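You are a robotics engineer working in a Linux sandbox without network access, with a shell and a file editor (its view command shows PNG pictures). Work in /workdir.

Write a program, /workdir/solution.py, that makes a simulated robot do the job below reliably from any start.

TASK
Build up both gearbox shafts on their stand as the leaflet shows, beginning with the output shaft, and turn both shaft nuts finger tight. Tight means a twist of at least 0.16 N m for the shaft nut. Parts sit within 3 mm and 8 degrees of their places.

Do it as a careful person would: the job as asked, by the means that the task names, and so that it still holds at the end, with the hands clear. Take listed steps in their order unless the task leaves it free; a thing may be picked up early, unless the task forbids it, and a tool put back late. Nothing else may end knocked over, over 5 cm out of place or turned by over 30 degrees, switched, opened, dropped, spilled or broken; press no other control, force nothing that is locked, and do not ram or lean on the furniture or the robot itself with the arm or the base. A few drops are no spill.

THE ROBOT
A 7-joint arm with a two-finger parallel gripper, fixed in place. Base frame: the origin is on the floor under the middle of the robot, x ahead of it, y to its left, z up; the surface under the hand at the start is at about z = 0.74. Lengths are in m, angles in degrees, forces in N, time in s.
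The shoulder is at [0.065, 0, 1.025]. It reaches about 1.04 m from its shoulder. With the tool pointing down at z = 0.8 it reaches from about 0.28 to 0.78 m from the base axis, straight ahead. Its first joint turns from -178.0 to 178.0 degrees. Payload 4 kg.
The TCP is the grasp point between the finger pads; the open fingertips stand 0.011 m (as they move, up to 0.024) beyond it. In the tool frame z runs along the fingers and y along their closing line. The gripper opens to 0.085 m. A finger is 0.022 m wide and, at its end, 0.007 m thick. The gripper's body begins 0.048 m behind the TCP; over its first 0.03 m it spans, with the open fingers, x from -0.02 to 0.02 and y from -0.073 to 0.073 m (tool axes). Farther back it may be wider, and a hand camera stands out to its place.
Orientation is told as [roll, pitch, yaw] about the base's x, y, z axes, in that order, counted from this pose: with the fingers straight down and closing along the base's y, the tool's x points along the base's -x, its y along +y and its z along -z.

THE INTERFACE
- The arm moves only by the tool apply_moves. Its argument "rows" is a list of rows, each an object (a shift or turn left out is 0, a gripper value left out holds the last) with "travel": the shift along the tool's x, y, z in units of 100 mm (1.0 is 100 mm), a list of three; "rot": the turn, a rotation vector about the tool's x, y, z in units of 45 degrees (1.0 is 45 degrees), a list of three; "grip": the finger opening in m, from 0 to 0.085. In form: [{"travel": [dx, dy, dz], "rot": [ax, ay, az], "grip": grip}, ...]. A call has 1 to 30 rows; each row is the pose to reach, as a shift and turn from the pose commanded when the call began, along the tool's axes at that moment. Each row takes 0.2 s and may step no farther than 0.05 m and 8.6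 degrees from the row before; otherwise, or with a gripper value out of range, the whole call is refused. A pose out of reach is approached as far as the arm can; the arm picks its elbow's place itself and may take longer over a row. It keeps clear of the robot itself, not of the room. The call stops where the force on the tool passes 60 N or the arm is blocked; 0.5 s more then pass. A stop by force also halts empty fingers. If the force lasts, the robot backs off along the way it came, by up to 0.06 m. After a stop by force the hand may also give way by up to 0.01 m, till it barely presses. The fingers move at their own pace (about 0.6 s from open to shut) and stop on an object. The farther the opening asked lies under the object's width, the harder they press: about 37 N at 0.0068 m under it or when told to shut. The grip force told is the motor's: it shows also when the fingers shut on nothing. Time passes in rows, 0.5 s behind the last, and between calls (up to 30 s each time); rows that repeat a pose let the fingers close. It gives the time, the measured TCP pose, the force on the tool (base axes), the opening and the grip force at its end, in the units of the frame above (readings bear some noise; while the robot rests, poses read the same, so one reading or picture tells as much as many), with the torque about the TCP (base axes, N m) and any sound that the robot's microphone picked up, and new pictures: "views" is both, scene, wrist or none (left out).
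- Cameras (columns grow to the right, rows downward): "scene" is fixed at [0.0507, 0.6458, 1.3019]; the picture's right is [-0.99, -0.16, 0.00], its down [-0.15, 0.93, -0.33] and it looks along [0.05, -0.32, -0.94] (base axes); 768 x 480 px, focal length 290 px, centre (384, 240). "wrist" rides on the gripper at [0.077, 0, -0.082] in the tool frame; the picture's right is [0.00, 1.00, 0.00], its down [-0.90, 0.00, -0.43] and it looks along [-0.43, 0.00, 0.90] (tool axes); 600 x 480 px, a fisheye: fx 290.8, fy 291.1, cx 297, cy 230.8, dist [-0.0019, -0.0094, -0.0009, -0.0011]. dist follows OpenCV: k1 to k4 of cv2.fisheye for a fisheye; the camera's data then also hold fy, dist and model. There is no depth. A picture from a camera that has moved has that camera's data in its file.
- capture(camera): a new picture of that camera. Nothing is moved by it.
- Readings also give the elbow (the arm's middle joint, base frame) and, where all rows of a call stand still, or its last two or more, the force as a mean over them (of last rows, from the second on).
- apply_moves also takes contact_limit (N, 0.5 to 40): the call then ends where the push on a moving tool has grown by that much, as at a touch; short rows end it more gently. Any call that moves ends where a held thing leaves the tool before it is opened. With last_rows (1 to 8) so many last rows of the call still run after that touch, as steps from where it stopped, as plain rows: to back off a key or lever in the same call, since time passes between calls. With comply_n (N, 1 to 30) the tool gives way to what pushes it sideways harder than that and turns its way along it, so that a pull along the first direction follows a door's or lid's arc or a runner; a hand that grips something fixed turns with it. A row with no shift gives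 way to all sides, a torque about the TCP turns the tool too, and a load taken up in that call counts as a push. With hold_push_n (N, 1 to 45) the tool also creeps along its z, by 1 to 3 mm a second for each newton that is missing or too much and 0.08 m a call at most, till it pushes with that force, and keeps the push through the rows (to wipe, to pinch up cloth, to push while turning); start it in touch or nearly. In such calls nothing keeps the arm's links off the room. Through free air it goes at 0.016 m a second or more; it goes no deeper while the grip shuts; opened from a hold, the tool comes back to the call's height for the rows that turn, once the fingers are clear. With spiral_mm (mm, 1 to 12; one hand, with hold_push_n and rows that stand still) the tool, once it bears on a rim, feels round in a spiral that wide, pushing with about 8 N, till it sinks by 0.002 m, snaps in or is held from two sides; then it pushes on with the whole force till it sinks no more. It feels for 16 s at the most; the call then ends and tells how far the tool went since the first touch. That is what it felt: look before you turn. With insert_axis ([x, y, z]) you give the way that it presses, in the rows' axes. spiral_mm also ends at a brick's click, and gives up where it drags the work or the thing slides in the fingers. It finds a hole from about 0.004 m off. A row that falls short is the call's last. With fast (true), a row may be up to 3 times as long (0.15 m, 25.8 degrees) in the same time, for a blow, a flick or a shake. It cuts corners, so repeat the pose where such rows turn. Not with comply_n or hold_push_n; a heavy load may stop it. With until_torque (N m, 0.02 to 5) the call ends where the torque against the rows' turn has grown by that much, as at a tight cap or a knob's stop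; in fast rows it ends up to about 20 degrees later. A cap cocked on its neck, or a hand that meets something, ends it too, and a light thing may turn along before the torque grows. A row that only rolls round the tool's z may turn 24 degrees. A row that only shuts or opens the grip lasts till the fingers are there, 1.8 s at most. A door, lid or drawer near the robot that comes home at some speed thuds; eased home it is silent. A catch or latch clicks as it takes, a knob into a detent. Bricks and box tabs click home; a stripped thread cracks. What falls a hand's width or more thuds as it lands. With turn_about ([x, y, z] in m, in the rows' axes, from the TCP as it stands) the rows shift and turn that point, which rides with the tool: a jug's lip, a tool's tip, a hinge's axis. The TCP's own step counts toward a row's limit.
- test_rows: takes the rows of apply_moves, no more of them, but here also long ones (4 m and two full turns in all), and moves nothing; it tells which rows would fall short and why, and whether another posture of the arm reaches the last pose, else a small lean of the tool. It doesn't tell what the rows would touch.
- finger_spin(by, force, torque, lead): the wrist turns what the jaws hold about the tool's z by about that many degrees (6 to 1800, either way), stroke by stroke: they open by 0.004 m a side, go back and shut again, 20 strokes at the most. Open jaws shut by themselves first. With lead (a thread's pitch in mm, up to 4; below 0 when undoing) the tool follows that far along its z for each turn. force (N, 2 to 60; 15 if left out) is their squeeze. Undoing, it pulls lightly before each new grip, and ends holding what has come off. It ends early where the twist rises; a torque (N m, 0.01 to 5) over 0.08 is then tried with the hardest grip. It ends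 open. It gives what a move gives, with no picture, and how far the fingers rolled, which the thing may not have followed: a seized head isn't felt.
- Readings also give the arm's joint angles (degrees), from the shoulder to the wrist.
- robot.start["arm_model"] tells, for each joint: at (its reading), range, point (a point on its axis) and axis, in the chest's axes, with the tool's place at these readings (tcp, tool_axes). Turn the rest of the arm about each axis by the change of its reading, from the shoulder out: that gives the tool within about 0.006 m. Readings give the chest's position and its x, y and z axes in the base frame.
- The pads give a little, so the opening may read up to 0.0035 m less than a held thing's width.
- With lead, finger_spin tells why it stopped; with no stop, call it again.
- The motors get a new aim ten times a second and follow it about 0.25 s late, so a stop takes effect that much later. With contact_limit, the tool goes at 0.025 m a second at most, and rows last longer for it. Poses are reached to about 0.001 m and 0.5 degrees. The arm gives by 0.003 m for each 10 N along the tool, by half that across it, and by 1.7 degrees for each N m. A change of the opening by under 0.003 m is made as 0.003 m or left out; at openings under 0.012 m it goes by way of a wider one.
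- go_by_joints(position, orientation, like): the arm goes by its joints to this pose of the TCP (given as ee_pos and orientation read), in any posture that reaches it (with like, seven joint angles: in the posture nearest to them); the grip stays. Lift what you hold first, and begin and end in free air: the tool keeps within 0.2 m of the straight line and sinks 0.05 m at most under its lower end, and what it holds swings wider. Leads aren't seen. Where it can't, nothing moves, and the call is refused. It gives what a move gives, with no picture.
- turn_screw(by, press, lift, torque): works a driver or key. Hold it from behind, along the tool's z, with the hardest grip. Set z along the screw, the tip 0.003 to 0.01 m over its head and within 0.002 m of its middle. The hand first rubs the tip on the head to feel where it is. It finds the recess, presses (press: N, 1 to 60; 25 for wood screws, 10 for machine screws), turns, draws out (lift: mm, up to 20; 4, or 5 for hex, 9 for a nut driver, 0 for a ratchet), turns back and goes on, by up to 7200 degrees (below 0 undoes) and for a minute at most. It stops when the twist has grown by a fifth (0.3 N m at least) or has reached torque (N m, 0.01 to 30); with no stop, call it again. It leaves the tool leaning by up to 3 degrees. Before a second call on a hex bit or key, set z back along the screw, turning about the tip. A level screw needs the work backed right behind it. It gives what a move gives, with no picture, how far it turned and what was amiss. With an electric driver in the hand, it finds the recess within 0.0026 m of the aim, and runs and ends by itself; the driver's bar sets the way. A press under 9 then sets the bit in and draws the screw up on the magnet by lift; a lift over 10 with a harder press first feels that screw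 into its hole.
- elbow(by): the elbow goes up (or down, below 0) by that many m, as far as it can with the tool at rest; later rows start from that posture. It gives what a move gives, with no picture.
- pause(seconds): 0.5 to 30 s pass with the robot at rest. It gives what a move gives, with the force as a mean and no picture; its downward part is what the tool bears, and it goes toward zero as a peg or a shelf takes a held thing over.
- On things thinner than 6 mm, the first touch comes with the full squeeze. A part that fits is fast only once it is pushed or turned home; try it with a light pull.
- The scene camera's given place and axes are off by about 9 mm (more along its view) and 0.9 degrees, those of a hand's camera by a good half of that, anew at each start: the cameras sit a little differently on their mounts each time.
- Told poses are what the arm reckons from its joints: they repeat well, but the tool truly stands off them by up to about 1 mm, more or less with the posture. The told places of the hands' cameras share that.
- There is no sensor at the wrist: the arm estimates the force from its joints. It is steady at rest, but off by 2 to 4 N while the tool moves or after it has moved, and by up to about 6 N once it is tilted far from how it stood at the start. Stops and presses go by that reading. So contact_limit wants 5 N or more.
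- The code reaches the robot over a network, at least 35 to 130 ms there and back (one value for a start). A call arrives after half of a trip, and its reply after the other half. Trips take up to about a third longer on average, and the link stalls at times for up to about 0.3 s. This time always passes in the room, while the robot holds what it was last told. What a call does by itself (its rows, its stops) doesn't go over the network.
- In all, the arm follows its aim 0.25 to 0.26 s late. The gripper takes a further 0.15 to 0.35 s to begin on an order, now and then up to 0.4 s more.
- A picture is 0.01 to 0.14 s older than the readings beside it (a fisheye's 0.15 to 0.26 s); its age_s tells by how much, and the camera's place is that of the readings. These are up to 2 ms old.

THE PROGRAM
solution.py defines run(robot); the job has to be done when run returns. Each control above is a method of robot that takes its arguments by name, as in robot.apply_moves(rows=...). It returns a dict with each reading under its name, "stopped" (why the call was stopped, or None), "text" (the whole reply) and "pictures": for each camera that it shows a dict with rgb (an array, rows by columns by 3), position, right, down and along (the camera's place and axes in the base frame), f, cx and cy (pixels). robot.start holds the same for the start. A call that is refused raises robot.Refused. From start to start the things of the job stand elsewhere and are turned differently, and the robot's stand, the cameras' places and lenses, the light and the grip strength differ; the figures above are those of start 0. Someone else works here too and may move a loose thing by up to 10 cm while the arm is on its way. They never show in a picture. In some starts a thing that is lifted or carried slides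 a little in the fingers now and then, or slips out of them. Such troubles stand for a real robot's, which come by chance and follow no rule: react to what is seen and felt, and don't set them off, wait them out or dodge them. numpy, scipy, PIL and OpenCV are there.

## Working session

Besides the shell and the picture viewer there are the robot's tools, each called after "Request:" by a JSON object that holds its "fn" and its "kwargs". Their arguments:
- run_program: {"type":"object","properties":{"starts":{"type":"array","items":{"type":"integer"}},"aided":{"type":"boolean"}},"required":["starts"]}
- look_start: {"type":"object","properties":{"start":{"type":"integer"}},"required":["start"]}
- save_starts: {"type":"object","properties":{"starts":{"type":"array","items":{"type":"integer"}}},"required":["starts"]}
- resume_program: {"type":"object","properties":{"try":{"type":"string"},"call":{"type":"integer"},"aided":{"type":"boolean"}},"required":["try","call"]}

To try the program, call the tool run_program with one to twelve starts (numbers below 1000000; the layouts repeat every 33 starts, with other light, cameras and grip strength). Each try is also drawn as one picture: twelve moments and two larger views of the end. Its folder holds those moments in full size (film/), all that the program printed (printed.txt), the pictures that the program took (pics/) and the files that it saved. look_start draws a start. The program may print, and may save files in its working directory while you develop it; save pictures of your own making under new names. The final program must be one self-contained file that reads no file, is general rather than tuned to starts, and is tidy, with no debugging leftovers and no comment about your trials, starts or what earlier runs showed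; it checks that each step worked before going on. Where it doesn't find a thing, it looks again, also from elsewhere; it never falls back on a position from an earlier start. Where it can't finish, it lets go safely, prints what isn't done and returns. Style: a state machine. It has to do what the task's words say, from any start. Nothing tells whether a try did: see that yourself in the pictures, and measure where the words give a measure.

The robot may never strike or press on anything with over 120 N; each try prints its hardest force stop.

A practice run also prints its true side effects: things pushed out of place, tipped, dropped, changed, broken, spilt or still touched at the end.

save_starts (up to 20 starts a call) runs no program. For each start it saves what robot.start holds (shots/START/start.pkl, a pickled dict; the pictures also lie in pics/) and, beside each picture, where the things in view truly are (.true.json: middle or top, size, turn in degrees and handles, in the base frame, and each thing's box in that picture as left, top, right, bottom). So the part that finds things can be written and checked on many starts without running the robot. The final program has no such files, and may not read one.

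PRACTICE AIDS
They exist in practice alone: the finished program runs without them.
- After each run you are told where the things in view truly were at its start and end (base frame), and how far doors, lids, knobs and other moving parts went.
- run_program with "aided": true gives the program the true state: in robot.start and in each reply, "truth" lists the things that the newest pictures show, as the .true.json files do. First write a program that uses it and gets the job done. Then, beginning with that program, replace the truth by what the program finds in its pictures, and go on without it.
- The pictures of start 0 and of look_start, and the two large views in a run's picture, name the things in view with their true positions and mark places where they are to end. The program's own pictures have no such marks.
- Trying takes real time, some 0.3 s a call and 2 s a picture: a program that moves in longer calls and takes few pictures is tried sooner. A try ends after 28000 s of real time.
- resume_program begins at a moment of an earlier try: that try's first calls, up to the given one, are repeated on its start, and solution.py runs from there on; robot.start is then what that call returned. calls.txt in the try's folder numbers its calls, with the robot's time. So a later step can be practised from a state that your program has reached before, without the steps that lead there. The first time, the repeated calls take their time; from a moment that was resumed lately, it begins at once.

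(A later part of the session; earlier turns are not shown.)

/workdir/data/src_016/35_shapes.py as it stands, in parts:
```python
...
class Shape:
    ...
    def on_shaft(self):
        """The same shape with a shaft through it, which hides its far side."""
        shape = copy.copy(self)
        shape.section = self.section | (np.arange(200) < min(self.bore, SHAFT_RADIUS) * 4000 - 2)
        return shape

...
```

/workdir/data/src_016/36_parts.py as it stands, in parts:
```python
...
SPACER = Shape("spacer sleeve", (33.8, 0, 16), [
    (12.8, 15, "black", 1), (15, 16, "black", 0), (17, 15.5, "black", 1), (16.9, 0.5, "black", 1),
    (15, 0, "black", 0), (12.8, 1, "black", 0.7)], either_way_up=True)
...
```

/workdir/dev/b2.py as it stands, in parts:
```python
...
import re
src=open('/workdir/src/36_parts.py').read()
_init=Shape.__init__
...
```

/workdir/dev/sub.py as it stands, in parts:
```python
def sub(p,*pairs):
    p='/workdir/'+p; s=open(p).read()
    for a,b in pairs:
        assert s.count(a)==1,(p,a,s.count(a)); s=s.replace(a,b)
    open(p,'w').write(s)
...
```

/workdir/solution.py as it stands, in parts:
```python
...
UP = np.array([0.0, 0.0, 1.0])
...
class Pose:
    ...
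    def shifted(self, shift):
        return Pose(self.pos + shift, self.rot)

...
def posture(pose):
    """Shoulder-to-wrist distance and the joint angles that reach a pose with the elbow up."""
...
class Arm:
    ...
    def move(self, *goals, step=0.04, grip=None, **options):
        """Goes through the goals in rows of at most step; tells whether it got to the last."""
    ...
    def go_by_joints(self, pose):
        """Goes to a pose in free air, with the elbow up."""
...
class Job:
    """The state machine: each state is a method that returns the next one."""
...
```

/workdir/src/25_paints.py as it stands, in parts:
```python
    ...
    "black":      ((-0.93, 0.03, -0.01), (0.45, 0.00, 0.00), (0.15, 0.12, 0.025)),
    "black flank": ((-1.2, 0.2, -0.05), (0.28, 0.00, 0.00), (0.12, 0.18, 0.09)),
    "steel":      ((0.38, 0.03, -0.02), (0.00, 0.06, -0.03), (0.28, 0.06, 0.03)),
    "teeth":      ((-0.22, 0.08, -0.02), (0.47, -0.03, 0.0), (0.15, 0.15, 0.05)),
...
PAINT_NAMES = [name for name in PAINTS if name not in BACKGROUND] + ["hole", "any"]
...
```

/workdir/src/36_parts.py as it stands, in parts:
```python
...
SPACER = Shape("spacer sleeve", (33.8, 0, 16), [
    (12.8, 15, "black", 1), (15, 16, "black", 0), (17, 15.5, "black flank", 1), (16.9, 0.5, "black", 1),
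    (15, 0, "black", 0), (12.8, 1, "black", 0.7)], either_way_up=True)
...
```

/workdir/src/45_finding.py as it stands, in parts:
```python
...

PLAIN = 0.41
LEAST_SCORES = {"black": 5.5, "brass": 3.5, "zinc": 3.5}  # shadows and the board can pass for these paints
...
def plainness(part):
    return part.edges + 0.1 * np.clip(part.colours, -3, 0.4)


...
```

```bash
cd /workdir && cat > /tmp/p.py <<'E'
exec(open('/workdir/dev/sub.py').read())
sub('src/25_paints.py',('''    "black flank": ((-1.2, 0.2, -0.05), (0.28, 0.00, 0.00), (0.12, 0.18, 0.09)),
''','''    "tinged":     ((-1.05, 0.15, -0.05), (0.30, -0.10, 0.00), (0.12, 0.15, 0.08)),
'''))
sub('src/36_parts.py',('(17, 15.5, "black flank", 1)','(17, 15.5, "black", 1)'))
sub('src/35_shapes.py',('''"""The same shape with a shaft through it, which hides its far side."""
        shape = copy.copy(self)
''','''"""The same shape with a shaft through it that hides its far side, and its black tinged by the part below."""
        shape, (points, normals, paints) = copy.copy(self), self.faces
        shape.faces = points, normals, np.where(paints == PAINT_NAMES.index("black"), PAINT_NAMES.index("tinged"), paints)
'''))
sub('src/45_finding.py',('PLAIN = 0.41','PLAIN = 0.48'),('np.clip(part.colours, -3, 0.4)','np.clip(part.colours, -3, 1.5)'))
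E
python /tmp/p.py; python dev/c3.py '01[12356]*' | cut -c1-120; python dev/f2.py '01*' | cut -c1-160; python dev/f4.py '01*' | grep -v "face 0.[012]" | cut -c1-130
```

```text
 0 brg    dz  -0.4.. 0.9 tilt<0.5 e 0.54..0.62 c  1.43..2.28 | absent dz   0.0..  0.0 e<0.00 c<0.00
 1 bush   dz  -1.7..21.9 tilt<1.7 e 0.32..0.63 c -1.48..1.91 | absent dz  -2.2.. -0.4 e<0.39 c<-1.33
 2 green  dz  -1.0.. 1.5 tilt<0.9 e 0.39..0.55 c  1.69..2.46 | absent dz  -0.3..126.0 e<0.19 c<4521459.47
 3 baulk  dz  -1.0.. 1.8 tilt<0.9 e 0.48..0.63 c  1.79..2.20 | absent dz  -2.6.. 39.4 e<0.34 c<-1.41
 4 hub    dz  -0.2.. 1.0 tilt<0.5 e 0.58..0.69 c  1.84..2.84 | absent dz  -1.8.. 90.6 e<0.25 c<0.00
 5 baulk  dz  -1.0.. 0.5 tilt<0.7 e 0.47..0.62 c  1.80..2.54 | absent dz  -0.8.. 63.1 e<0.31 c<-1.34
 6 bush   dz  -1.0.. 1.3 tilt<0.9 e 0.45..0.61 c  1.57..2.80 | absent dz  12.5.. 52.7 e<0.42 c<-1.01
 7 orange dz  -1.4.. 2.7 tilt<1.1 e 0.36..0.66 c  1.75..2.36 | absent dz  -1.2.. 45.5 e<0.17 c<-0.94
 8 brg    dz  -0.5.. 4.7 tilt<0.7 e 0.53..0.61 c  1.28..2.13 | absent dz  -1.9.. 27.6 e<0.17 c<0.68
 9 nut    dz  -0.6.. 1.6 tilt<0.9 e 0.46..0.63 c  2.05..2.82 | absent dz  -2.6..  1.8 e<0.34 c<-1.94
10 brg    dz  -0.5.. 0.8 tilt<0.6 e 0.52..0.63 c  1.40..2.24 | absent dz   0.0..  0.0 e<0.00 c<0.00
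11 yellow dz  -0.3.. 0.8 tilt<0.6 e 0.55..0.64 c  1.81..2.45 | absent dz   7.3.. 96.0 e<0.18 c<3.00
12 spacer dz   0.1.. 1.8 tilt<0.6 e 0.51..0.67 c  2.18..2.71 | absent dz  -2.4.. 90.0 e<0.34 c<499130.59
13 red    dz  -0.2.. 0.7 tilt<0.5 e 0.60..0.68 c  2.05..2.96 | absent dz   4.8.. 81.0 e<0.14 c<2.31
14 spacer dz  -2.7.. 1.4 tilt<0.6 e 0.39..0.65 c  0.78..2.80 | absent dz  -3.1.. 63.3 e<0.37 c<1.29
15 blue   dz  -0.3.. 0.7 tilt<0.5 e 0.52..0.65 c  1.88..2.77 | absent dz   1.5.. 43.4 e<0.11 c<0.16
16 brg    dz  -0.2.. 0.6 tilt<0.5 e 0.54..0.63 c  2.30..2.96 | absent dz  -1.7.. 19.0 e<0.16 c<0.51
17 nut    dz  -0.3.. 1.2 tilt<0.9 e 0.49..0.63 c  1.66..2.96 | absent dz  -3.0..  3.1 e<0.35 c<-1.87
012_4  6 bush   true [ 1 -1 43] 173        | [ 0  0 46] 2 c2.1 e0.47         
013_14  4 hub    true [ 0  1 68] 172        | [ 0  0 64] 0 c2.2 e0.49         
013_14  7 orange true [ 0  1 22] 3          | [ 0  0 21] 2 c2.2 e0.63         
013_15  8 brg    true [0 1 4] 180           | [0 0 4] 0 c2.1 e0.58            
013_15  8 brg    true [0 1 4] 180           | [0 0 5] 0 c2.1 e0.61            
013_15  8 brg    true [0 1 4] 180           | [0 0 4] 0 c2.1 e0.60            
013_16  1 bush   true [-9 -1  0] 0          | -                               | [-7  1  2] 2 c0.7 e0.48         
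013_16  1 bush   true [ -7   0 105] 10      | -                               | [ -8   0 105] 10 c0.7 e0.62     
013_16  1 bush   true [ -7   0 104] 9       | -                               | [ -8  -1 105] 8 c0.7 e0.67      
013_16  1 bush   true [-10  -1   0] 0       | -                               | [-6  1  3] 1 c0.5 e0.47         
013_18  1 bush   true [  3   2 105] 170     | -                               | [  1   2 105] 8 c1.5 e0.59      
013_19  4 hub    true [ 3  0 68] 11         | [ 0  0 64] 0 c2.0 e0.41         
013_19 16 brg    true [1 2 8] 12            | -                               | [0 1 9] 13 c2.7 e0.52           
013_20  7 orange true [-1  0  5] 180        | [0 0 2] 0 c2.2 e0.36            
013_20  8 brg    true [-1  0  5] 1          | [0 0 5] 0 c2.1 e0.57            
013_20  8 brg    true [0 0 5] 1             | [0 0 5] 0 c2.0 e0.57            
013_20  8 brg    true [-1  0  5] 1          | [0 0 5] 0 c2.0 e0.58            
013_20  8 brg    true [-1  0  5] 1          | [0 0 5] 0 c2.1 e0.57            
013_20  8 brg    true [-1  0  5] 1          | [0 0 5] 0 c2.0 e0.57            
013_20  8 brg    true [0 0 5] 1             | [0 0 5] 0 c2.1 e0.56            
013_23  1 bush   true [-2  6  0] 180        | -                               | [-3  6  1] 1 c1.7 e0.53         
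013_23  1 bush   true [-2  5  0] 180        | -                               | [0 5 2] 2 c0.9 e0.48            
013_23  1 bush   true [ -1   2 105] 168     | -                               | [ 3  9 92] 12 c1.6 e0.46        
013_23  1 bush   true [-3  6  0] 180        | -                               | [-3  5  0] 2 c1.2 e0.58         
015_29  4 hub    true [-1  2 68] 11         | [ 0  0 76] 0 c2.2 e0.40         
015_29  4 hub    true [ 0  3 68] 11         | -                               | [-1  2 68] 10 c2.0 e0.60        
016_31 14 spacer true [ 1  2 42] 10         | [ 0  0 45] 0 c2.0 e0.34         
016_31 14 spacer true [ 1  2 42] 10         | -                               | [ 0  1 43] 10 c2.6 e0.56        
016_32  4 hub    true [ 2 -2 67] 8          | [ 0  0 72] 0 c2.4 e0.37         
016_33  4 hub    true [-2  1 67] 8          | [ 0  0 72] 1 c1.6 e0.39         
016_32  2 green  skew  90 face 0.58 | true off  7.8 lat  7.8 tilt 36 | err  1.7 moved  6.1 38 | e0.12 c-0.6 -> e0.34 c 0.8
016_33  4 hub    skew   0 face 0.76 | true off  4.7 lat  0.6 tilt  8 | err  1.1 moved  6.3  0 | e0.21 c 1.0 -> e0.39 c 1.5
016_32  4 hub    skew   0 face 0.76 | true off  5.7 lat  0.9 tilt  6 | err  0.7 moved  6.7  1 | e0.23 c 1.5 -> e0.43 c 2.0
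012_4  6 bush   skew   0 face 0.77 | true off  8.1 lat  0.4 tilt  1 | err  0.6 moved  9.5  0 | e0.11 c 1.5 -> e0.52 c 2.3
012_9  5 baulk  skew   0 face 0.78 | true off  5.2 lat  0.7 tilt  1 | err  1.2 moved  4.7  0 | e0.26 c 1.2 -> e0.62 c 1.8
013_19  4 hub    skew   0 face 0.79 | true off  5.7 lat  2.4 tilt  9 | err  1.7 moved  4.6  9 | e0.28 c 1.2 -> e0.66 c 1.7
013_14  4 hub    skew   0 face 0.79 | true off  3.1 lat  0.7 tilt  8 | err  0.7 moved  2.5  8 | e0.28 c 1.6 -> e0.63 c 1.9
013_23  1 bush   skew   0 face 0.80 | true off  9.7 lat  4.9 tilt 10 | err  6.7 moved  2.7  0 | e0.28 c 1.2 -> e0.42 c 1.5
016_31 15 blue   skew   0 face 0.81 | true off  3.8 lat  0.4 tilt  1 | err  0.8 moved  3.7  0 | e0.34 c 1.6 -> e0.63 c 1.8
016_31 15 blue   skew   0 face 0.81 | true off  6.0 lat  1.1 tilt  1 | err  1.2 moved  5.8  0 | e0.07 c 0.3 -> e0.65 c 1.6
013_20  2 green  skew   0 face 0.81 | true off  4.5 lat  0.7 tilt  2 | err  0.8 moved  4.0  0 | e0.17 c 1.0 -> e0.52 c 2.2
016_31 15 blue   skew   0 face 0.81 | true off  4.9 lat  0.6 tilt  1 | err  2.1 moved  5.1  0 | e0.24 c 1.2 -> e0.63 c 1.8
016_31 14 spacer skew   0 face 0.83 | true off 47.8 lat 12.5 tilt 23 | err  5.3 moved 10.1 47 | e0.13 c 1.2 -> e0.28 c 2.4
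013_16  1 bush   skew  25 face 0.97 | true off 18.7 lat  8.7 tilt 11 | err  4.2 moved  7.7  0 | e0.26 c-0.2 -> e0.35 c-0.1
013_23  1 bush   skew  25 face 0.98 | true off  3.1 lat  0.3 tilt  7 | err  1.7 moved  2.5  0 | e0.27 c 0.6 -> e0.57 c 0.8
012_2 10 brg    skew  35 face 1.00 | true off  5.3 lat  0.6 tilt  4 | err  0.9 moved  5.5  0 | e0.27 c 2.0 -> e0.54 c 1.9
011_21  2 green  skew  45 face 1.00 | true off  0.7 lat  0.7 tilt  8 | err  1.0 moved  1.7  8 | e0.22 c 0.7 -> e0.56 c 1.9
013_23  1 bush   skew  35 face 1.00 | true off 22.2 lat  1.1 tilt  5 | err  1.3 moved  2.9  0 | e0.34 c 0.4 -> e0.41 c 0.7
0 0.3 53 [1.15 0.83 0.   1.45 0.46 0.12 0.37 1.14 0.43 1.17]
0.3 0.6 6 [1.21 0.64 0.   0.6  0.83 0.25 0.43 1.24 0.51 1.33]
0.6 1 114 [0.97 0.69 0.   0.78 0.59 0.18 0.61 1.9  0.61 1.94]
```

```bash
cd /workdir && cat >> dev/c3.py <<'E'
    pl=lambda o:o[5]+.1*np.clip(o[6],-3,1.5)
    for o in sorted([o for o in O if o[2]],key=pl)[:10]+sorted([o for o in O if not o[2]],key=pl)[-8:]: print('PL',*o[:3],np.round(o[3:7],2),round(pl(o),2))
E
python dev/c3.py '01[12356]*' | grep PL
cat > /tmp/esc.py <<'E'

def run(robot):
    job = Job(robot); arm = job.arm
    print(arm.pose.pos, arm.pose.axis, arm.joints, posture(arm.pose))
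    print(arm.move(arm.pose.shifted(UP * 0.04), step=0.01, contact_limit=15), arm.reply["stopped"], arm.joints)
    goal = arm.pose.shifted(UP * 0.15); print(posture(goal))
    print(arm.go_by_joints(goal), arm.pose.pos, arm.joints, arm.reply["stopped"])
E
cat src/*.py /tmp/esc.py > solution.py
```

```text
PL 013_16 1 True [19.45  0.96  0.32 -1.48] 0.17
PL 013_23 1 True [21.91  1.24  0.43  0.26] 0.46
PL 016_31 14 True [-2.75  0.04  0.39  0.78] 0.47
PL 013_20 7 True [2.48 0.34 0.36 2.24] 0.51
PL 013_15 7 True [2.74 0.69 0.39 2.03] 0.54
PL 011_1 2 True [-0.97  0.95  0.39  2.39] 0.54
PL 013_19 2 True [1.49 0.94 0.42 1.76] 0.57
PL 015_29 2 True [0.15 0.55 0.44 2.13] 0.59
PL 013_14 2 True [0.19 0.42 0.44 2.04] 0.59
PL 012_6 6 True [0.53 0.58 0.45 2.64] 0.6
PL 011_21 14 False [-2.58  0.08  0.36 -0.09] 0.35
PL 012_12 14 False [-2.14  0.09  0.32  0.35] 0.35
PL 016_32 14 False [-1.75  0.07  0.27  0.83] 0.36
PL 016_31 14 False [-1.86  0.19  0.29  0.74] 0.36
PL 016_35 14 False [-2.51  0.11  0.32  0.52] 0.37
PL 011_0 14 False [-1.58  0.2   0.32  0.67] 0.38
PL 012_9 14 False [-1.48  0.16  0.32  0.69] 0.39
PL 012_11 14 False [-1.26  0.19  0.34  1.29] 0.47
```

Request:
{"fn": "resume_program", "kwargs": {"try": "016_start30", "call": 247, "aided": true}}

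```text
start 30: the program ran to its end; ended at 482 s after 2 calls; force stops 0; side effects: none; picture: runs/017_start30/film.png
truly, at the start (base frame, m): ball bearing middle [0.111, 0.514, 0.757], turned -174.0 degrees; needle bush middle [0.026, 0.667, 0.755], turned 42.0 degrees; green ringed gear middle [0.443, 0.646, 0.767], turned 39.0 degrees; baulk ring middle [0.252, 0.387, 0.756], turned -9.0 degrees; synchro hub middle [0.264, 0.668, 0.764], turned -142.0 degrees; baulk ring middle [0.139, 0.695, 0.756], turned -86.0 degrees; needle bush middle [0.336, 0.711, 0.77], turned 15.0 degrees; orange ringed gear middle [0.275, 0.843, 0.763], turned -176.0 degrees; ball bearing middle [0.188, 0.606, 0.759], turned 178.0 degrees; ball bearing middle [0.398, 0.164, 0.756], turned -53.0 degrees; yellow ringed pinion middle [0.653, 0.07, 0.761], turned 129.0 degrees; spacer sleeve middle [0.487, 0.074, 0.76], turned -56.0 degrees; red ringed pinion middle [0.596, 0.194, 0.761], turned -43.0 degrees; spacer sleeve middle [0.748, 0.179, 0.76], turned -85.0 degrees; blue ringed pinion middle [0.319, 0.26, 0.758], turned 34.0 degrees; ball bearing middle [0.688, 0.281, 0.759], turned -117.0 degrees
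truly, at the end (base frame, m): ball bearing middle [0.111, 0.514, 0.757], turned -174.0 degrees; needle bush middle [0.026, 0.667, 0.755], turned 42.0 degrees; green ringed gear middle [0.399, 0.474, 0.807], turned -154.0 degrees; baulk ring middle [0.399, 0.475, 0.824], turned -14.0 degrees; synchro hub middle [0.341, 0.609, 0.782], turned -54.0 degrees; baulk ring middle [0.139, 0.695, 0.756], turned -86.0 degrees; needle bush middle [0.4, 0.475, 0.807], turned -4.0 degrees; orange ringed gear middle [0.275, 0.843, 0.763], turned -176.0 degrees; ball bearing middle [0.4, 0.475, 0.781], turned 48.0 degrees; ball bearing middle [0.398, 0.164, 0.756], turned -53.0 degrees; yellow ringed pinion middle [0.653, 0.07, 0.761], turned 129.0 degrees; spacer sleeve middle [0.487, 0.074, 0.76], turned -56.0 degrees; red ringed pinion middle [0.596, 0.194, 0.761], turned -43.0 degrees; spacer sleeve middle [0.748, 0.179, 0.76], turned -85.0 degrees; blue ringed pinion middle [0.319, 0.26, 0.758], turned 34.0 degrees; ball bearing middle [0.688, 0.281, 0.759], turned -117.0 degrees
[0.3049 0.5838 0.8269] [ 0.58479754  0.41680105 -0.69590856] [110.4  54.2  45.4 105.3 -37.2  -0.7 162.8] (np.float64(0.45935938967430034), array([ 82.03410701,  46.29456794,   0.        , 104.19320936,
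        99.46655815,  31.91032885,  42.38619708]))
False None [110.7  53.9  45.9 105.3 -37.   -0.2 162.7]
(np.float64(0.48987727294442085), array([81.99354835, 30.07934129,  0.        , 97.79468231, 64.73322749,
       35.1812404 , 83.54322717]))
True [0.3054 0.5839 0.9806] [80.9 30.1 -1.2 97.3 64.3 35.6 84.3] None
```

```bash
cd /workdir && sed -i 's/PLAIN = 0.48/PLAIN = 0.5/' src/45_finding.py && sed -i 's/((-1.05, 0.15, -0.05), (0.30, -0.10, 0.00)/((-1.05, 0.15, -0.05), (0.24, -0.10, 0.00)/' src/25_paints.py && python dev/c3.py '01[12356]*' | grep "PL\|hub\|spacer" | cut -c1-120 && ./build.sh dev
```

```text
 4 hub    dz  -0.2.. 1.0 tilt<0.5 e 0.58..0.69 c  1.57..2.76 | absent dz  -1.8.. 90.6 e<0.25 c<0.00
12 spacer dz   0.1.. 1.8 tilt<0.6 e 0.51..0.67 c  2.10..2.69 | absent dz  -2.4.. 90.0 e<0.34 c<499130.59
14 spacer dz  -2.7.. 1.4 tilt<0.6 e 0.39..0.65 c  0.22..2.73 | absent dz  -3.1.. 63.3 e<0.37 c<0.95
PL 013_16 1 True [19.45  0.96  0.32 -1.48] 0.17
PL 016_31 14 True [-2.75  0.04  0.39  0.22] 0.41
PL 013_23 1 True [21.91  1.24  0.43  0.26] 0.46
PL 013_20 7 True [2.48 0.34 0.36 2.24] 0.51
PL 013_15 7 True [2.74 0.69 0.39 2.03] 0.54
PL 011_1 2 True [-0.97  0.95  0.39  2.39] 0.54
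PL 013_19 2 True [1.49 0.94 0.42 1.76] 0.57
PL 015_29 2 True [0.15 0.55 0.44 2.13] 0.59
PL 013_14 2 True [0.19 0.42 0.44 2.04] 0.59
PL 012_6 6 True [0.53 0.58 0.45 2.64] 0.6
PL 012_12 14 False [-2.14  0.09  0.32 -0.31] 0.29
PL 016_32 14 False [-1.75  0.07  0.27  0.34] 0.31
PL 016_33 11 False [81.86  0.19  0.18  1.33] 0.31
PL 016_35 14 False [-2.51  0.11  0.32  0.04] 0.32
PL 016_31 14 False [-1.86  0.19  0.29  0.37] 0.33
PL 011_0 14 False [-1.58  0.2   0.32  0.17] 0.33
PL 012_9 14 False [-1.48  0.16  0.32  0.21] 0.34
PL 012_11 14 False [-1.26  0.19  0.34  0.95] 0.43
1528 solution.py
```

Request:
{"fn": "run_program", "kwargs": {"starts": [47,48,49,50,51,52,53,54,55,56,57,58], "aided": true}}

```text
start 47: the program ran to its end; ended at 950 s after 443 calls; force stops 0; side effects: none; picture: runs/018_start47/film.png
truly, at the start (base frame, m): ball bearing middle [0.301, 0.254, 0.759], turned 29.0 degrees; needle bush middle [0.116, 0.466, 0.77], turned -138.0 degrees; green ringed gear middle [0.378, 0.545, 0.77], turned -15.0 degrees; baulk ring middle [0.064, 0.513, 0.756], turned 128.0 degrees; synchro hub middle [0.194, 0.597, 0.764], turned -173.0 degrees; baulk ring middle [0.196, 0.346, 0.756], turned -63.0 degrees; needle bush middle [0.565, 0.396, 0.77], turned 166.0 degrees; orange ringed gear middle [0.266, 0.728, 0.764], turned -57.0 degrees; ball bearing middle [0.385, 0.275, 0.759], turned 130.0 degrees; ball bearing middle [0.354, 0.159, 0.755], turned 116.0 degrees; yellow ringed pinion middle [0.687, -0.029, 0.761], turned -17.0 degrees; spacer sleeve middle [0.633, 0.073, 0.76], turned 176.0 degrees; red ringed pinion middle [0.541, -0.006, 0.761], turned 123.0 degrees; spacer sleeve middle [0.599, 0.186, 0.76], turned -41.0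 degrees; blue ringed pinion middle [0.797, 0.133, 0.761], turned -23.0 degrees; ball bearing middle [0.459, 0.057, 0.756], turned -161.0 degrees
truly, at the end (base frame, m): ball bearing middle [0.424, 0.379, 0.893], turned 33.0 degrees; green ringed gear middle [0.425, 0.379, 0.807], turned -33.0 degrees; synchro hub middle [0.424, 0.379, 0.837], turned 158.0 degrees; orange ringed gear middle [0.424, 0.38, 0.867], turned -104.0 degrees; ball bearing middle [0.52, 0.282, 0.781], turned 119.0 degrees; yellow ringed pinion middle [0.519, 0.282, 0.798], turned 16.0 degrees; red ringed pinion middle [0.52, 0.282, 0.832], turned 159.0 degrees; blue ringed pinion middle [0.52, 0.282, 0.866], turned -8.0 degrees; ball bearing middle [0.52, 0.282, 0.882], turned -151.0 degrees; shaft nut middle [0.424, 0.379, 0.908], turned 34.0 degrees; shaft nut middle [0.52, 0.282, 0.898], turned -116.0 degrees; shaft stand middle [0.472, 0.33, 0.832], turned -46.0 degrees; brown kit board middle [0.451, 0.309, 0.746], turned -46.0 degrees
Both shafts are built up and their nuts are tight.

start 48: the program ran to its end; ended at 940 s after 430 calls; force stops 0; side effects: none; picture: runs/018_start48/film.png
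truly, at the start (base frame, m): ball bearing middle [0.102, 0.518, 0.759], turned -103.0 degrees; needle bush middle [0.047, 0.456, 0.758], turned -155.0 degrees; green ringed gear middle [0.302, 0.409, 0.77], turned 134.0 degrees; baulk ring middle [0.182, 0.446, 0.756], turned 70.0 degrees; synchro hub middle [0.256, 0.287, 0.764], turned -64.0 degrees; baulk ring middle [0.158, 0.605, 0.754], turned 20.0 degrees; needle bush middle [0.417, 0.539, 0.77], turned -37.0 degrees; orange ringed gear middle [0.229, 0.676, 0.764], turned 28.0 degrees; ball bearing middle [0.131, 0.372, 0.757], turned -147.0 degrees; ball bearing middle [0.283, 0.183, 0.756], turned -141.0 degrees; yellow ringed pinion middle [0.414, 0.051, 0.761], turned 82.0 degrees; spacer sleeve middle [0.794, 0.107, 0.754], turned -111.0 degrees; red ringed pinion middle [0.515, 0.1, 0.761], turned 159.0 degrees; spacer sleeve middle [0.712, 0.207, 0.754], turned 163.0 degrees; blue ringed pinion middle [0.658, 0.258, 0.759], turned -142.0 degrees; ball bearing middle [0.487, 0.442, 0.759], turned -135.0 degrees
truly, at the end (base frame, m): ball bearing middle [0.497, 0.241, 0.882], turned -162.0 degrees; green ringed gear middle [0.41, 0.345, 0.807], turned 114.0 degrees; baulk ring middle [0.41, 0.346, 0.824], turned 41.0 degrees; synchro hub middle [0.41, 0.345, 0.837], turned -91.0 degrees; baulk ring middle [0.409, 0.346, 0.85], turned -30.0 degrees; orange ringed gear middle [0.41, 0.346, 0.867], turned -29.0 degrees; ball bearing middle [0.497, 0.24, 0.781], turned 179.0 degrees; ball bearing middle [0.41, 0.345, 0.893], turned -148.0 degrees; yellow ringed pinion middle [0.497, 0.241, 0.798], turned 111.0 degrees; spacer sleeve middle [0.497, 0.24, 0.849], turned -113.0 degrees; red ringed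 pinion middle [0.497, 0.24, 0.832], turned 179.0 degrees; blue ringed pinion middle [0.497, 0.241, 0.866], turned -136.0 degrees; shaft nut middle [0.497, 0.24, 0.898], turned 147.0 degrees; shaft nut middle [0.41, 0.345, 0.908], turned 29.0 degrees; shaft stand middle [0.453, 0.293, 0.832], turned -50.0 degrees; brown kit board middle [0.43, 0.274, 0.746], turned -50.0 degrees
Both shafts are built up and their nuts are tight.

start 49: the program ran to its end; ended at 1136 s after 525 calls; force stops 0; side effects: none; picture: runs/018_start49/film.png
truly, at the start (base frame, m): ball bearing middle [0.429, 0.149, 0.759], turned 7.0 degrees; needle bush middle [0.259, 0.673, 0.77], turned -1.0 degrees; green ringed gear middle [0.292, 0.375, 0.77], turned -7.0 degrees; baulk ring middle [0.102, 0.546, 0.756], turned -79.0 degrees; synchro hub middle [0.291, 0.53, 0.764], turned -48.0 degrees; baulk ring middle [0.213, 0.579, 0.756], turned 89.0 degrees; needle bush middle [0.39, 0.613, 0.77], turned -136.0 degrees; orange ringed gear middle [0.369, 0.709, 0.764], turned -5.0 degrees; ball bearing middle [0.349, 0.466, 0.759], turned -48.0 degrees; ball bearing middle [0.373, 0.287, 0.759], turned 170.0 degrees; yellow ringed pinion middle [0.735, -0.035, 0.756], turned -111.0 degrees; spacer sleeve middle [0.686, 0.084, 0.76], turned -5.0 degrees; red ringed pinion middle [0.823, 0.092, 0.761], turned 118.0 degrees; spacer sleeve middle [0.804, 0.209, 0.756], turned 172.0 degrees; blue ringed pinion middle [0.723, 0.258, 0.761], turned 76.0 degrees; ball bearing middle [0.62, 0.379, 0.759], turned 28.0 degrees
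truly, at the end (base frame, m): ball bearing middle [0.546, 0.291, 0.882], turned 17.0 degrees; green ringed gear middle [0.455, 0.391, 0.807], turned -24.0 degrees; synchro hub middle [0.455, 0.392, 0.837], turned -74.0 degrees; orange ringed gear middle [0.455, 0.392, 0.867], turned -13.0 degrees; ball bearing middle [0.455, 0.392, 0.893], turned -173.0 degrees; yellow ringed pinion middle [0.546, 0.29, 0.798], turned -54.0 degrees; red ringed pinion middle [0.546, 0.291, 0.832], turned 137.0 degrees; blue ringed pinion middle [0.546, 0.29, 0.866], turned 76.0 degrees; ball bearing middle [0.546, 0.291, 0.781], turned 21.0 degrees; shaft nut middle [0.546, 0.29, 0.898], turned -123.0 degrees; shaft nut middle [0.455, 0.392, 0.908], turned -53.0 degrees; shaft stand middle [0.5, 0.341, 0.832], turned -48.0 degrees; brown kit board middle [0.478, 0.321, 0.746], turned -48.0 degrees
Both shafts are built up and their nuts are tight.

start 50: the program ran to its end; ended at 927 s after 414 calls; force stops 0; side effects: none; picture: runs/018_start50/film.png
truly, at the start (base frame, m): ball bearing middle [0.25, 0.483, 0.759], turned 172.0 degrees; needle bush middle [0.504, 0.578, 0.77], turned -51.0 degrees; green ringed gear middle [0.276, 0.666, 0.77], turned -149.0 degrees; baulk ring middle [0.123, 0.674, 0.756], turned 73.0 degrees; synchro hub middle [0.323, 0.577, 0.764], turned -46.0 degrees; baulk ring middle [0.16, 0.548, 0.756], turned -96.0 degrees; needle bush middle [0.386, 0.806, 0.755], turned 129.0 degrees; orange ringed gear middle [0.223, 0.815, 0.765], turned -58.0 degrees; ball bearing middle [0.288, 0.353, 0.757], turned 174.0 degrees; ball bearing middle [0.566, 0.225, 0.759], turned -97.0 degrees; yellow ringed pinion middle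 [0.442, 0.163, 0.756], turned 54.0 degrees; spacer sleeve middle [0.403, 0.253, 0.76], turned -15.0 degrees; red ringed pinion middle [0.562, 0.502, 0.761], turned 49.0 degrees; spacer sleeve middle [0.471, 0.284, 0.76], turned -146.0 degrees; blue ringed pinion middle [0.637, 0.171, 0.761], turned 143.0 degrees; ball bearing middle [0.606, 0.352, 0.759], turned 106.0 degrees
truly, at the end (base frame, m): ball bearing middle [0.421, 0.501, 0.893], turned 155.0 degrees; green ringed gear middle [0.421, 0.501, 0.807], turned -167.0 degrees; synchro hub middle [0.421, 0.501, 0.837], turned -56.0 degrees; orange ringed gear middle [0.422, 0.501, 0.867], turned -84.0 degrees; ball bearing middle [0.51, 0.399, 0.882], turned -82.0 degrees; yellow ringed pinion middle [0.511, 0.398, 0.798], turned 67.0 degrees; red ringed pinion middle [0.511, 0.399, 0.832], turned 54.0 degrees; blue ringed pinion middle [0.511, 0.399, 0.866], turned 172.0 degrees; ball bearing middle [0.511, 0.398, 0.781], turned 117.0 degrees; shaft nut middle [0.51, 0.399, 0.898], turned -97.0 degrees; shaft nut middle [0.421, 0.501, 0.908], turned 73.0 degrees; shaft stand middle [0.466, 0.45, 0.832], turned -49.0 degrees; brown kit board middle [0.443, 0.43, 0.746], turned -49.0 degrees
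Both shafts are built up and their nuts are tight.

start 51: the program ran to its end; ended at 1143 s after 545 calls; force stops 0; side effects: none; picture: runs/018_start51/film.png
truly, at the start (base frame, m): ball bearing middle [0.075, 0.695, 0.758], turned 142.0 degrees; needle bush middle [-0.107, 0.549, 0.756], turned -119.0 degrees; green ringed gear middle [0.219, 0.359, 0.77], turned 67.0 degrees; baulk ring middle [-0.012, 0.501, 0.756], turned -164.0 degrees; synchro hub middle [0.197, 0.531, 0.764], turned -121.0 degrees; baulk ring middle [0.019, 0.611, 0.756], turned -93.0 degrees; needle bush middle [0.26, 0.711, 0.755], turned -39.0 degrees; orange ringed gear middle [0.119, 0.767, 0.764], turned 129.0 degrees; ball bearing middle [0.465, 0.478, 0.759], turned 67.0 degrees; ball bearing middle [0.409, 0.126, 0.759], turned -129.0 degrees; yellow ringed pinion middle [0.613, 0.005, 0.756], turned 150.0 degrees; spacer sleeve middle [0.573, 0.275, 0.76], turned 108.0 degrees; red ringed pinion middle [0.544, 0.398, 0.761], turned -115.0 degrees; spacer sleeve middle [0.664, 0.309, 0.76], turned -179.0 degrees; blue ringed pinion middle [0.61, 0.177, 0.761], turned -89.0 degrees; ball bearing middle [0.335, 0.239, 0.759], turned 133.0 degrees
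truly, at the end (base frame, m): ball bearing middle [0.429, 0.351, 0.882], turned 92.0 degrees; green ringed gear middle [0.326, 0.441, 0.807], turned 60.0 degrees; orange ringed gear middle [0.327, 0.441, 0.867], turned 82.0 degrees; ball bearing middle [0.429, 0.351, 0.781], turned -107.0 degrees; yellow ringed pinion middle [0.429, 0.351, 0.798], turned -142.0 degrees; red ringed pinion middle [0.429, 0.351, 0.832], turned -112.0 degrees; blue ringed pinion middle [0.429, 0.351, 0.866], turned -59.0 degrees; ball bearing middle [0.327, 0.441, 0.893], turned 137.0 degrees; shaft nut middle [0.429, 0.351, 0.898], turned -157.0 degrees; shaft nut middle [0.326, 0.441, 0.908], turned 142.0 degrees; shaft stand middle [0.378, 0.396, 0.832], turned -41.0 degrees; brown kit board middle [0.358, 0.373, 0.746], turned -41.0 degrees; gearbox shaft set leaflet middle [0.565, 0.616, 0.873], turned -40.0 degrees
Both shafts are built up and their nuts are tight.

start 52: the program ran to its end; ended at 956 s after 443 calls; force stops 0; side effects: none; picture: runs/018_start52/film.png
truly, at the start (base frame, m): ball bearing middle [0.444, 0.294, 0.759], turned -5.0 degrees; needle bush middle [0.623, 0.44, 0.77], turned 107.0 degrees; green ringed gear middle [0.733, 0.047, 0.77], turned 178.0 degrees; baulk ring middle [0.538, 0.322, 0.756], turned -5.0 degrees; synchro hub middle [0.483, 0.144, 0.764], turned 76.0 degrees; baulk ring middle [0.551, 0.428, 0.756], turned -65.0 degrees; needle bush middle [0.763, 0.431, 0.755], turned 89.0 degrees; orange ringed gear middle [0.66, 0.541, 0.765], turned -108.0 degrees; ball bearing middle [0.745, 0.206, 0.756], turned 99.0 degrees; ball bearing middle [0.453, 0.022, 0.759], turned -112.0 degrees; yellow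 ringed pinion middle [0.46, -0.319, 0.761], turned 100.0 degrees; spacer sleeve middle [0.774, -0.304, 0.754], turned 157.0 degrees; red ringed pinion middle [0.612, -0.126, 0.761], turned 114.0 degrees; spacer sleeve middle [0.684, -0.325, 0.755], turned -14.0 degrees; blue ringed pinion middle [0.514, -0.074, 0.761], turned 6.0 degrees; ball bearing middle [0.569, -0.232, 0.759], turned 8.0 degrees
truly, at the end (base frame, m): ball bearing middle [0.606, 0.171, 0.893], turned -23.0 degrees; green ringed gear middle [0.605, 0.171, 0.807], turned -172.0 degrees; baulk ring middle [0.605, 0.171, 0.824], turned -19.0 degrees; synchro hub middle [0.606, 0.171, 0.837], turned 74.0 degrees; baulk ring middle [0.605, 0.171, 0.85], turned -90.0 degrees; orange ringed gear middle [0.606, 0.171, 0.867], turned -144.0 degrees; ball bearing middle [0.614, 0.035, 0.781], turned -84.0 degrees; yellow ringed pinion middle [0.613, 0.035, 0.798], turned 139.0 degrees; red ringed pinion middle [0.614, 0.035, 0.832], turned 128.0 degrees; blue ringed pinion middle [0.614, 0.035, 0.866], turned 16.0 degrees; ball bearing middle [0.614, 0.035, 0.882], turned 36.0 degrees; shaft nut middle [0.606, 0.171, 0.908], turned -26.0 degrees; shaft nut middle [0.614, 0.035, 0.898], turned -145.0 degrees; shaft stand middle [0.61, 0.103, 0.832], turned -87.0 degrees; brown kit board middle [0.58, 0.101, 0.746], turned -87.0 degrees
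Both shafts are built up and their nuts are tight.

start 53: the program ran to its end; ended at 1019 s after 476 calls; force stops 0; side effects: none; picture: runs/018_start53/film.png
truly, at the start (base frame, m): ball bearing middle [0.561, 0.465, 0.759], turned -116.0 degrees; needle bush middle [0.212, 0.464, 0.77], turned 43.0 degrees; green ringed gear middle [0.284, 0.319, 0.77], turned 165.0 degrees; baulk ring middle [0.124, 0.481, 0.756], turned -70.0 degrees; synchro hub middle [0.388, 0.56, 0.764], turned 29.0 degrees; baulk ring middle [0.061, 0.572, 0.755], turned -3.0 degrees; needle bush middle [0.397, 0.703, 0.755], turned 135.0 degrees; orange ringed gear middle [0.268, 0.771, 0.764], turned 80.0 degrees; ball bearing middle [0.41, 0.285, 0.759], turned 108.0 degrees; ball bearing middle [0.833, 0.178, 0.759], turned -49.0 degrees; yellow ringed pinion middle [0.604, 0.014, 0.761], turned 100.0 degrees; spacer sleeve middle [0.644, -0.059, 0.754], turned 62.0 degrees; red ringed pinion middle [0.507, 0.12, 0.761], turned -180.0 degrees; spacer sleeve middle [0.757, 0.22, 0.76], turned -125.0 degrees; blue ringed pinion middle [0.646, 0.159, 0.761], turned -46.0 degrees; ball bearing middle [0.595, 0.25, 0.759], turned -84.0 degrees
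truly, at the end (base frame, m): green ringed gear middle [0.425, 0.428, 0.807], turned 168.0 degrees; synchro hub middle [0.424, 0.429, 0.837], turned 15.0 degrees; orange ringed gear middle [0.425, 0.429, 0.867], turned 52.0 degrees; ball bearing middle [0.425, 0.429, 0.893], turned 120.0 degrees; ball bearing middle [0.519, 0.331, 0.882], turned -23.0 degrees; yellow ringed pinion middle [0.519, 0.331, 0.798], turned 140.0 degrees; red ringed pinion middle [0.519, 0.331, 0.832], turned -160.0 degrees; blue ringed pinion middle [0.519, 0.331, 0.866], turned -20.0 degrees; ball bearing middle [0.52, 0.331, 0.781], turned -64.0 degrees; shaft nut middle [0.519, 0.331, 0.898], turned 84.0 degrees; shaft nut middle [0.424, 0.428, 0.908], turned -35.0 degrees; shaft stand middle [0.472, 0.38, 0.832], turned -46.0 degrees; brown kit board middle [0.45, 0.359, 0.746], turned -46.0 degrees
Both shafts are built up and their nuts are tight.

start 54: the program ran to its end; ended at 902 s after 411 calls; force stops 0; side effects: none; picture: runs/018_start54/film.png
truly, at the start (base frame, m): ball bearing middle [0.32, 0.242, 0.758], turned 133.0 degrees; needle bush middle [0.263, 0.336, 0.77], turned 26.0 degrees; green ringed gear middle [0.168, 0.834, 0.764], turned 120.0 degrees; baulk ring middle [0.221, 0.564, 0.756], turned -134.0 degrees; synchro hub middle [-0.005, 0.527, 0.759], turned -129.0 degrees; baulk ring middle [0.19, 0.445, 0.756], turned 132.0 degrees; needle bush middle [0.045, 0.676, 0.77], turned 10.0 degrees; orange ringed gear middle [0.247, 0.72, 0.77], turned 67.0 degrees; ball bearing middle [0.481, 0.554, 0.755], turned -11.0 degrees; ball bearing middle [0.641, 0.387, 0.759], turned -87.0 degrees; yellow ringed pinion middle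 [0.782, 0.266, 0.759], turned 49.0 degrees; spacer sleeve middle [0.477, 0.223, 0.76], turned 27.0 degrees; red ringed pinion middle [0.553, 0.48, 0.758], turned -63.0 degrees; spacer sleeve middle [0.742, 0.308, 0.756], turned -62.0 degrees; blue ringed pinion middle [0.418, 0.273, 0.761], turned -142.0 degrees; ball bearing middle [0.528, 0.037, 0.755], turned 132.0 degrees
truly, at the end (base frame, m): ball bearing middle [0.343, 0.486, 0.893], turned 151.0 degrees; green ringed gear middle [0.342, 0.485, 0.807], turned 109.0 degrees; synchro hub middle [0.343, 0.485, 0.837], turned -147.0 degrees; orange ringed gear middle [0.343, 0.486, 0.867], turned 50.0 degrees; ball bearing middle [0.443, 0.393, 0.781], turned -70.0 degrees; yellow ringed pinion middle [0.443, 0.393, 0.798], turned 78.0 degrees; red ringed pinion middle [0.443, 0.393, 0.832], turned -73.0 degrees; blue ringed pinion middle [0.443, 0.393, 0.866], turned -136.0 degrees; ball bearing middle [0.443, 0.394, 0.882], turned 145.0 degrees; shaft nut middle [0.343, 0.485, 0.908], turned -95.0 degrees; shaft nut middle [0.443, 0.393, 0.898], turned 149.0 degrees; shaft stand middle [0.393, 0.439, 0.832], turned -43.0 degrees; brown kit board middle [0.373, 0.417, 0.746], turned -43.0 degrees; gearbox shaft set leaflet middle [0.608, 0.642, 0.873], turned -43.0 degrees
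Both shafts are built up and their nuts are tight.

start 55: the program ran to its end; ended at 956 s after 433 calls; force stops 0; side effects: none; picture: runs/018_start55/film.png
truly, at the start (base frame, m): ball bearing middle [0.581, 0.445, 0.755], turned -102.0 degrees; needle bush middle [0.284, 0.273, 0.77], turned -159.0 degrees; green ringed gear middle [0.274, 0.38, 0.77], turned 135.0 degrees; baulk ring middle [0.1, 0.556, 0.756], turned -44.0 degrees; synchro hub middle [0.35, 0.488, 0.764], turned 32.0 degrees; baulk ring middle [0.178, 0.614, 0.756], turned 48.0 degrees; needle bush middle [0.387, 0.569, 0.77], turned 17.0 degrees; orange ringed gear middle [0.291, 0.742, 0.764], turned 77.0 degrees; ball bearing middle [0.145, 0.447, 0.759], turned 161.0 degrees; ball bearing middle [0.336, 0.23, 0.759], turned 144.0 degrees; yellow ringed pinion middle [0.434, 0.157, 0.761], turned 156.0 degrees; spacer sleeve middle [0.605, 0.034, 0.76], turned -61.0 degrees; red ringed pinion middle [0.8, 0.156, 0.761], turned 36.0 degrees; spacer sleeve middle [0.643, 0.363, 0.756], turned -167.0 degrees; blue ringed pinion middle [0.642, 0.115, 0.761], turned -48.0 degrees; ball bearing middle [0.76, 0.059, 0.759], turned 79.0 degrees
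truly, at the end (base frame, m): green ringed gear middle [0.431, 0.393, 0.807], turned 121.0 degrees; synchro hub middle [0.431, 0.392, 0.837], turned 19.0 degrees; orange ringed gear middle [0.431, 0.393, 0.867], turned 62.0 degrees; ball bearing middle [0.522, 0.292, 0.882], turned 114.0 degrees; ball bearing middle [0.431, 0.392, 0.893], turned 147.0 degrees; yellow ringed pinion middle [0.522, 0.292, 0.798], turned 171.0 degrees; red ringed pinion middle [0.522, 0.292, 0.832], turned 55.0 degrees; blue ringed pinion middle [0.522, 0.292, 0.866], turned -25.0 degrees; ball bearing middle [0.522, 0.292, 0.781], turned 96.0 degrees; shaft nut middle [0.431, 0.392, 0.908], turned -160.0 degrees; shaft nut middle [0.522, 0.292, 0.898], turned -124.0 degrees; shaft stand middle [0.476, 0.342, 0.832], turned -48.0 degrees; brown kit board middle [0.454, 0.322, 0.746], turned -48.0 degrees; gearbox shaft set leaflet middle [0.664, 0.602, 0.873], turned -46.0 degrees
Both shafts are built up and their nuts are tight.

start 56: the program ran to its end; ended at 993 s after 461 calls; force stops 0; side effects: none; picture: runs/018_start56/film.png
truly, at the start (base frame, m): ball bearing middle [0.514, 0.076, 0.759], turned -158.0 degrees; needle bush middle [0.499, 0.338, 0.755], turned 0.0 degrees; green ringed gear middle [0.631, 0.066, 0.77], turned -94.0 degrees; baulk ring middle [0.451, 0.25, 0.756], turned -94.0 degrees; synchro hub middle [0.53, 0.153, 0.764], turned 175.0 degrees; baulk ring middle [0.546, 0.244, 0.756], turned -94.0 degrees; needle bush middle [0.736, 0.135, 0.755], turned -98.0 degrees; orange ringed gear middle [0.681, 0.309, 0.764], turned -107.0 degrees; ball bearing middle [0.431, 0.161, 0.759], turned 154.0 degrees; ball bearing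 middle [0.424, -0.33, 0.759], turned -173.0 degrees; yellow ringed pinion middle [0.451, -0.461, 0.761], turned -125.0 degrees; spacer sleeve middle [0.532, -0.518, 0.76], turned -96.0 degrees; red ringed pinion middle [0.672, -0.116, 0.761], turned 4.0 degrees; spacer sleeve middle [0.424, -0.112, 0.76], turned 52.0 degrees; blue ringed pinion middle [0.659, -0.213, 0.761], turned 77.0 degrees; ball bearing middle [0.591, -0.537, 0.759], turned -9.0 degrees
truly, at the end (base frame, m): green ringed gear middle [0.557, -0.055, 0.807], turned -105.0 degrees; synchro hub middle [0.556, -0.055, 0.837], turned 153.0 degrees; orange ringed gear middle [0.556, -0.055, 0.867], turned -161.0 degrees; ball bearing middle [0.556, -0.055, 0.893], turned 121.0 degrees; ball bearing middle [0.547, -0.191, 0.781], turned -146.0 degrees; yellow ringed pinion middle [0.547, -0.191, 0.798], turned -90.0 degrees; red ringed pinion middle [0.547, -0.191, 0.832], turned -12.0 degrees; blue ringed pinion middle [0.547, -0.191, 0.866], turned 80.0 degrees; ball bearing middle [0.547, -0.191, 0.882], turned 21.0 degrees; shaft nut middle [0.556, -0.055, 0.908], turned -104.0 degrees; shaft nut middle [0.547, -0.191, 0.898], turned 61.0 degrees; shaft stand middle [0.552, -0.123, 0.832], turned -94.0 degrees; brown kit board middle [0.521, -0.121, 0.746], turned -94.0 degrees; gearbox shaft set leaflet middle [0.814, -0.162, 0.873], turned -94.0 degrees
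Both shafts are built up and their nuts are tight.

start 57: the program ran to its end; ended at 927 s after 408 calls; force stops 0; side effects: none; picture: runs/018_start57/film.png
truly, at the start (base frame, m): ball bearing middle [0.335, 0.216, 0.759], turned -134.0 degrees; needle bush middle [0.201, 0.568, 0.77], turned -34.0 degrees; green ringed gear middle [0.378, 0.559, 0.77], turned -164.0 degrees; baulk ring middle [0.075, 0.473, 0.756], turned -94.0 degrees; synchro hub middle [0.231, 0.508, 0.764], turned -50.0 degrees; baulk ring middle [0.222, 0.262, 0.756], turned -25.0 degrees; needle bush middle [0.185, 0.466, 0.77], turned 28.0 degrees; orange ringed gear middle [0.303, 0.7, 0.764], turned -18.0 degrees; ball bearing middle [0.462, 0.451, 0.759], turned -110.0 degrees; ball bearing middle [0.546, 0.372, 0.759], turned 91.0 degrees; yellow ringed pinion middle [0.564, -0.133, 0.757], turned -150.0 degrees; spacer sleeve middle [0.518, -0.067, 0.76], turned 58.0 degrees; red ringed pinion middle [0.613, 0.269, 0.761], turned 24.0 degrees; spacer sleeve middle [0.772, 0.125, 0.754], turned 42.0 degrees; blue ringed pinion middle [0.661, 0.191, 0.761], turned -105.0 degrees; ball bearing middle [0.722, 0.013, 0.759], turned 176.0 degrees
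truly, at the end (base frame, m): ball bearing middle [0.389, 0.363, 0.893], turned -126.0 degrees; green ringed gear middle [0.388, 0.363, 0.807], turned -177.0 degrees; baulk ring middle [0.389, 0.363, 0.85], turned -134.0 degrees; synchro hub middle [0.388, 0.363, 0.837], turned -75.0 degrees; baulk ring middle [0.388, 0.364, 0.824], turned -23.0 degrees; orange ringed gear middle [0.389, 0.362, 0.867], turned -37.0 degrees; ball bearing middle [0.475, 0.258, 0.781], turned 114.0 degrees; yellow ringed pinion middle [0.476, 0.258, 0.798], turned -69.0 degrees; red ringed pinion middle [0.475, 0.258, 0.832], turned 17.0 degrees; blue ringed pinion middle [0.476, 0.258, 0.866], turned -83.0 degrees; ball bearing middle [0.475, 0.259, 0.882], turned -177.0 degrees; shaft nut middle [0.475, 0.258, 0.898], turned -116.0 degrees; shaft nut middle [0.389, 0.363, 0.908], turned 84.0 degrees; shaft stand middle [0.432, 0.311, 0.832], turned -50.0 degrees; brown kit board middle [0.409, 0.292, 0.746], turned -50.0 degrees; gearbox shaft set leaflet middle [0.668, 0.512, 0.873], turned -52.0 degrees
Both shafts are built up and their nuts are tight.

start 58: the program ran to its end; ended at 895 s after 471 calls; force stops 0; side effects: shafts spacer0 on the floor; picture: runs/018_start58/film.png
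truly, at the start (base frame, m): ball bearing middle [0.328, 0.426, 0.759], turned 149.0 degrees; needle bush middle [0.384, 0.536, 0.77], turned 67.0 degrees; green ringed gear middle [0.469, 0.634, 0.77], turned 45.0 degrees; baulk ring middle [0.191, 0.535, 0.756], turned 99.0 degrees; synchro hub middle [0.316, 0.576, 0.764], turned 25.0 degrees; baulk ring middle [0.238, 0.696, 0.753], turned -125.0 degrees; needle bush middle [0.34, 0.658, 0.77], turned 135.0 degrees; orange ringed gear middle [0.419, 0.782, 0.764], turned -4.0 degrees; ball bearing middle [0.357, 0.302, 0.757], turned -72.0 degrees; ball bearing middle [0.533, 0.206, 0.759], turned 102.0 degrees; yellow ringed pinion middle [0.761, 0.227, 0.761], turned 141.0 degrees; spacer sleeve middle [0.556, 0.045, 0.755], turned -164.0 degrees; red ringed pinion middle [0.764, 0.056, 0.761], turned 138.0 degrees; spacer sleeve middle [0.684, 0.357, 0.76], turned -68.0 degrees; blue ringed pinion middle [0.703, 0.137, 0.761], turned -174.0 degrees; ball bearing middle [0.623, 0.468, 0.759], turned -18.0 degrees
truly, at the end (base frame, m): ball bearing middle [0.499, 0.441, 0.893], turned 134.0 degrees; green ringed gear middle [0.499, 0.44, 0.807], turned 31.0 degrees; baulk ring middle [0.499, 0.441, 0.824], turned 61.0 degrees; synchro hub middle [0.499, 0.441, 0.837], turned -5.0 degrees; baulk ring middle [0.499, 0.441, 0.85], turned -165.0 degrees; orange ringed gear middle [0.5, 0.441, 0.867], turned -36.0 degrees; ball bearing middle [0.356, 0.301, 0.757], turned -72.0 degrees; ball bearing middle [0.583, 0.335, 0.781], turned 106.0 degrees; yellow ringed pinion middle [0.584, 0.334, 0.798], turned 150.0 degrees; spacer sleeve middle [1.279, -0.612, 0.017], turned 7.0 degrees; red ringed pinion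 middle [0.583, 0.335, 0.832], turned 170.0 degrees; spacer sleeve middle [0.583, 0.335, 0.815], turned -65.0 degrees; blue ringed pinion middle [0.704, 0.137, 0.761], turned -174.0 degrees; ball bearing middle [0.499, 0.441, 0.781], turned -42.0 degrees; shaft nut middle [0.499, 0.441, 0.908], turned 147.0 degrees; shaft nut middle [0.85, 0.139, 0.759], turned -64.0 degrees
Stopped at the spacer sleeve: could not find it.
Not done: spacer sleeve (input shaft), blue ringed pinion (input shaft), ball bearing (input shaft), shaft nut (input shaft)
```

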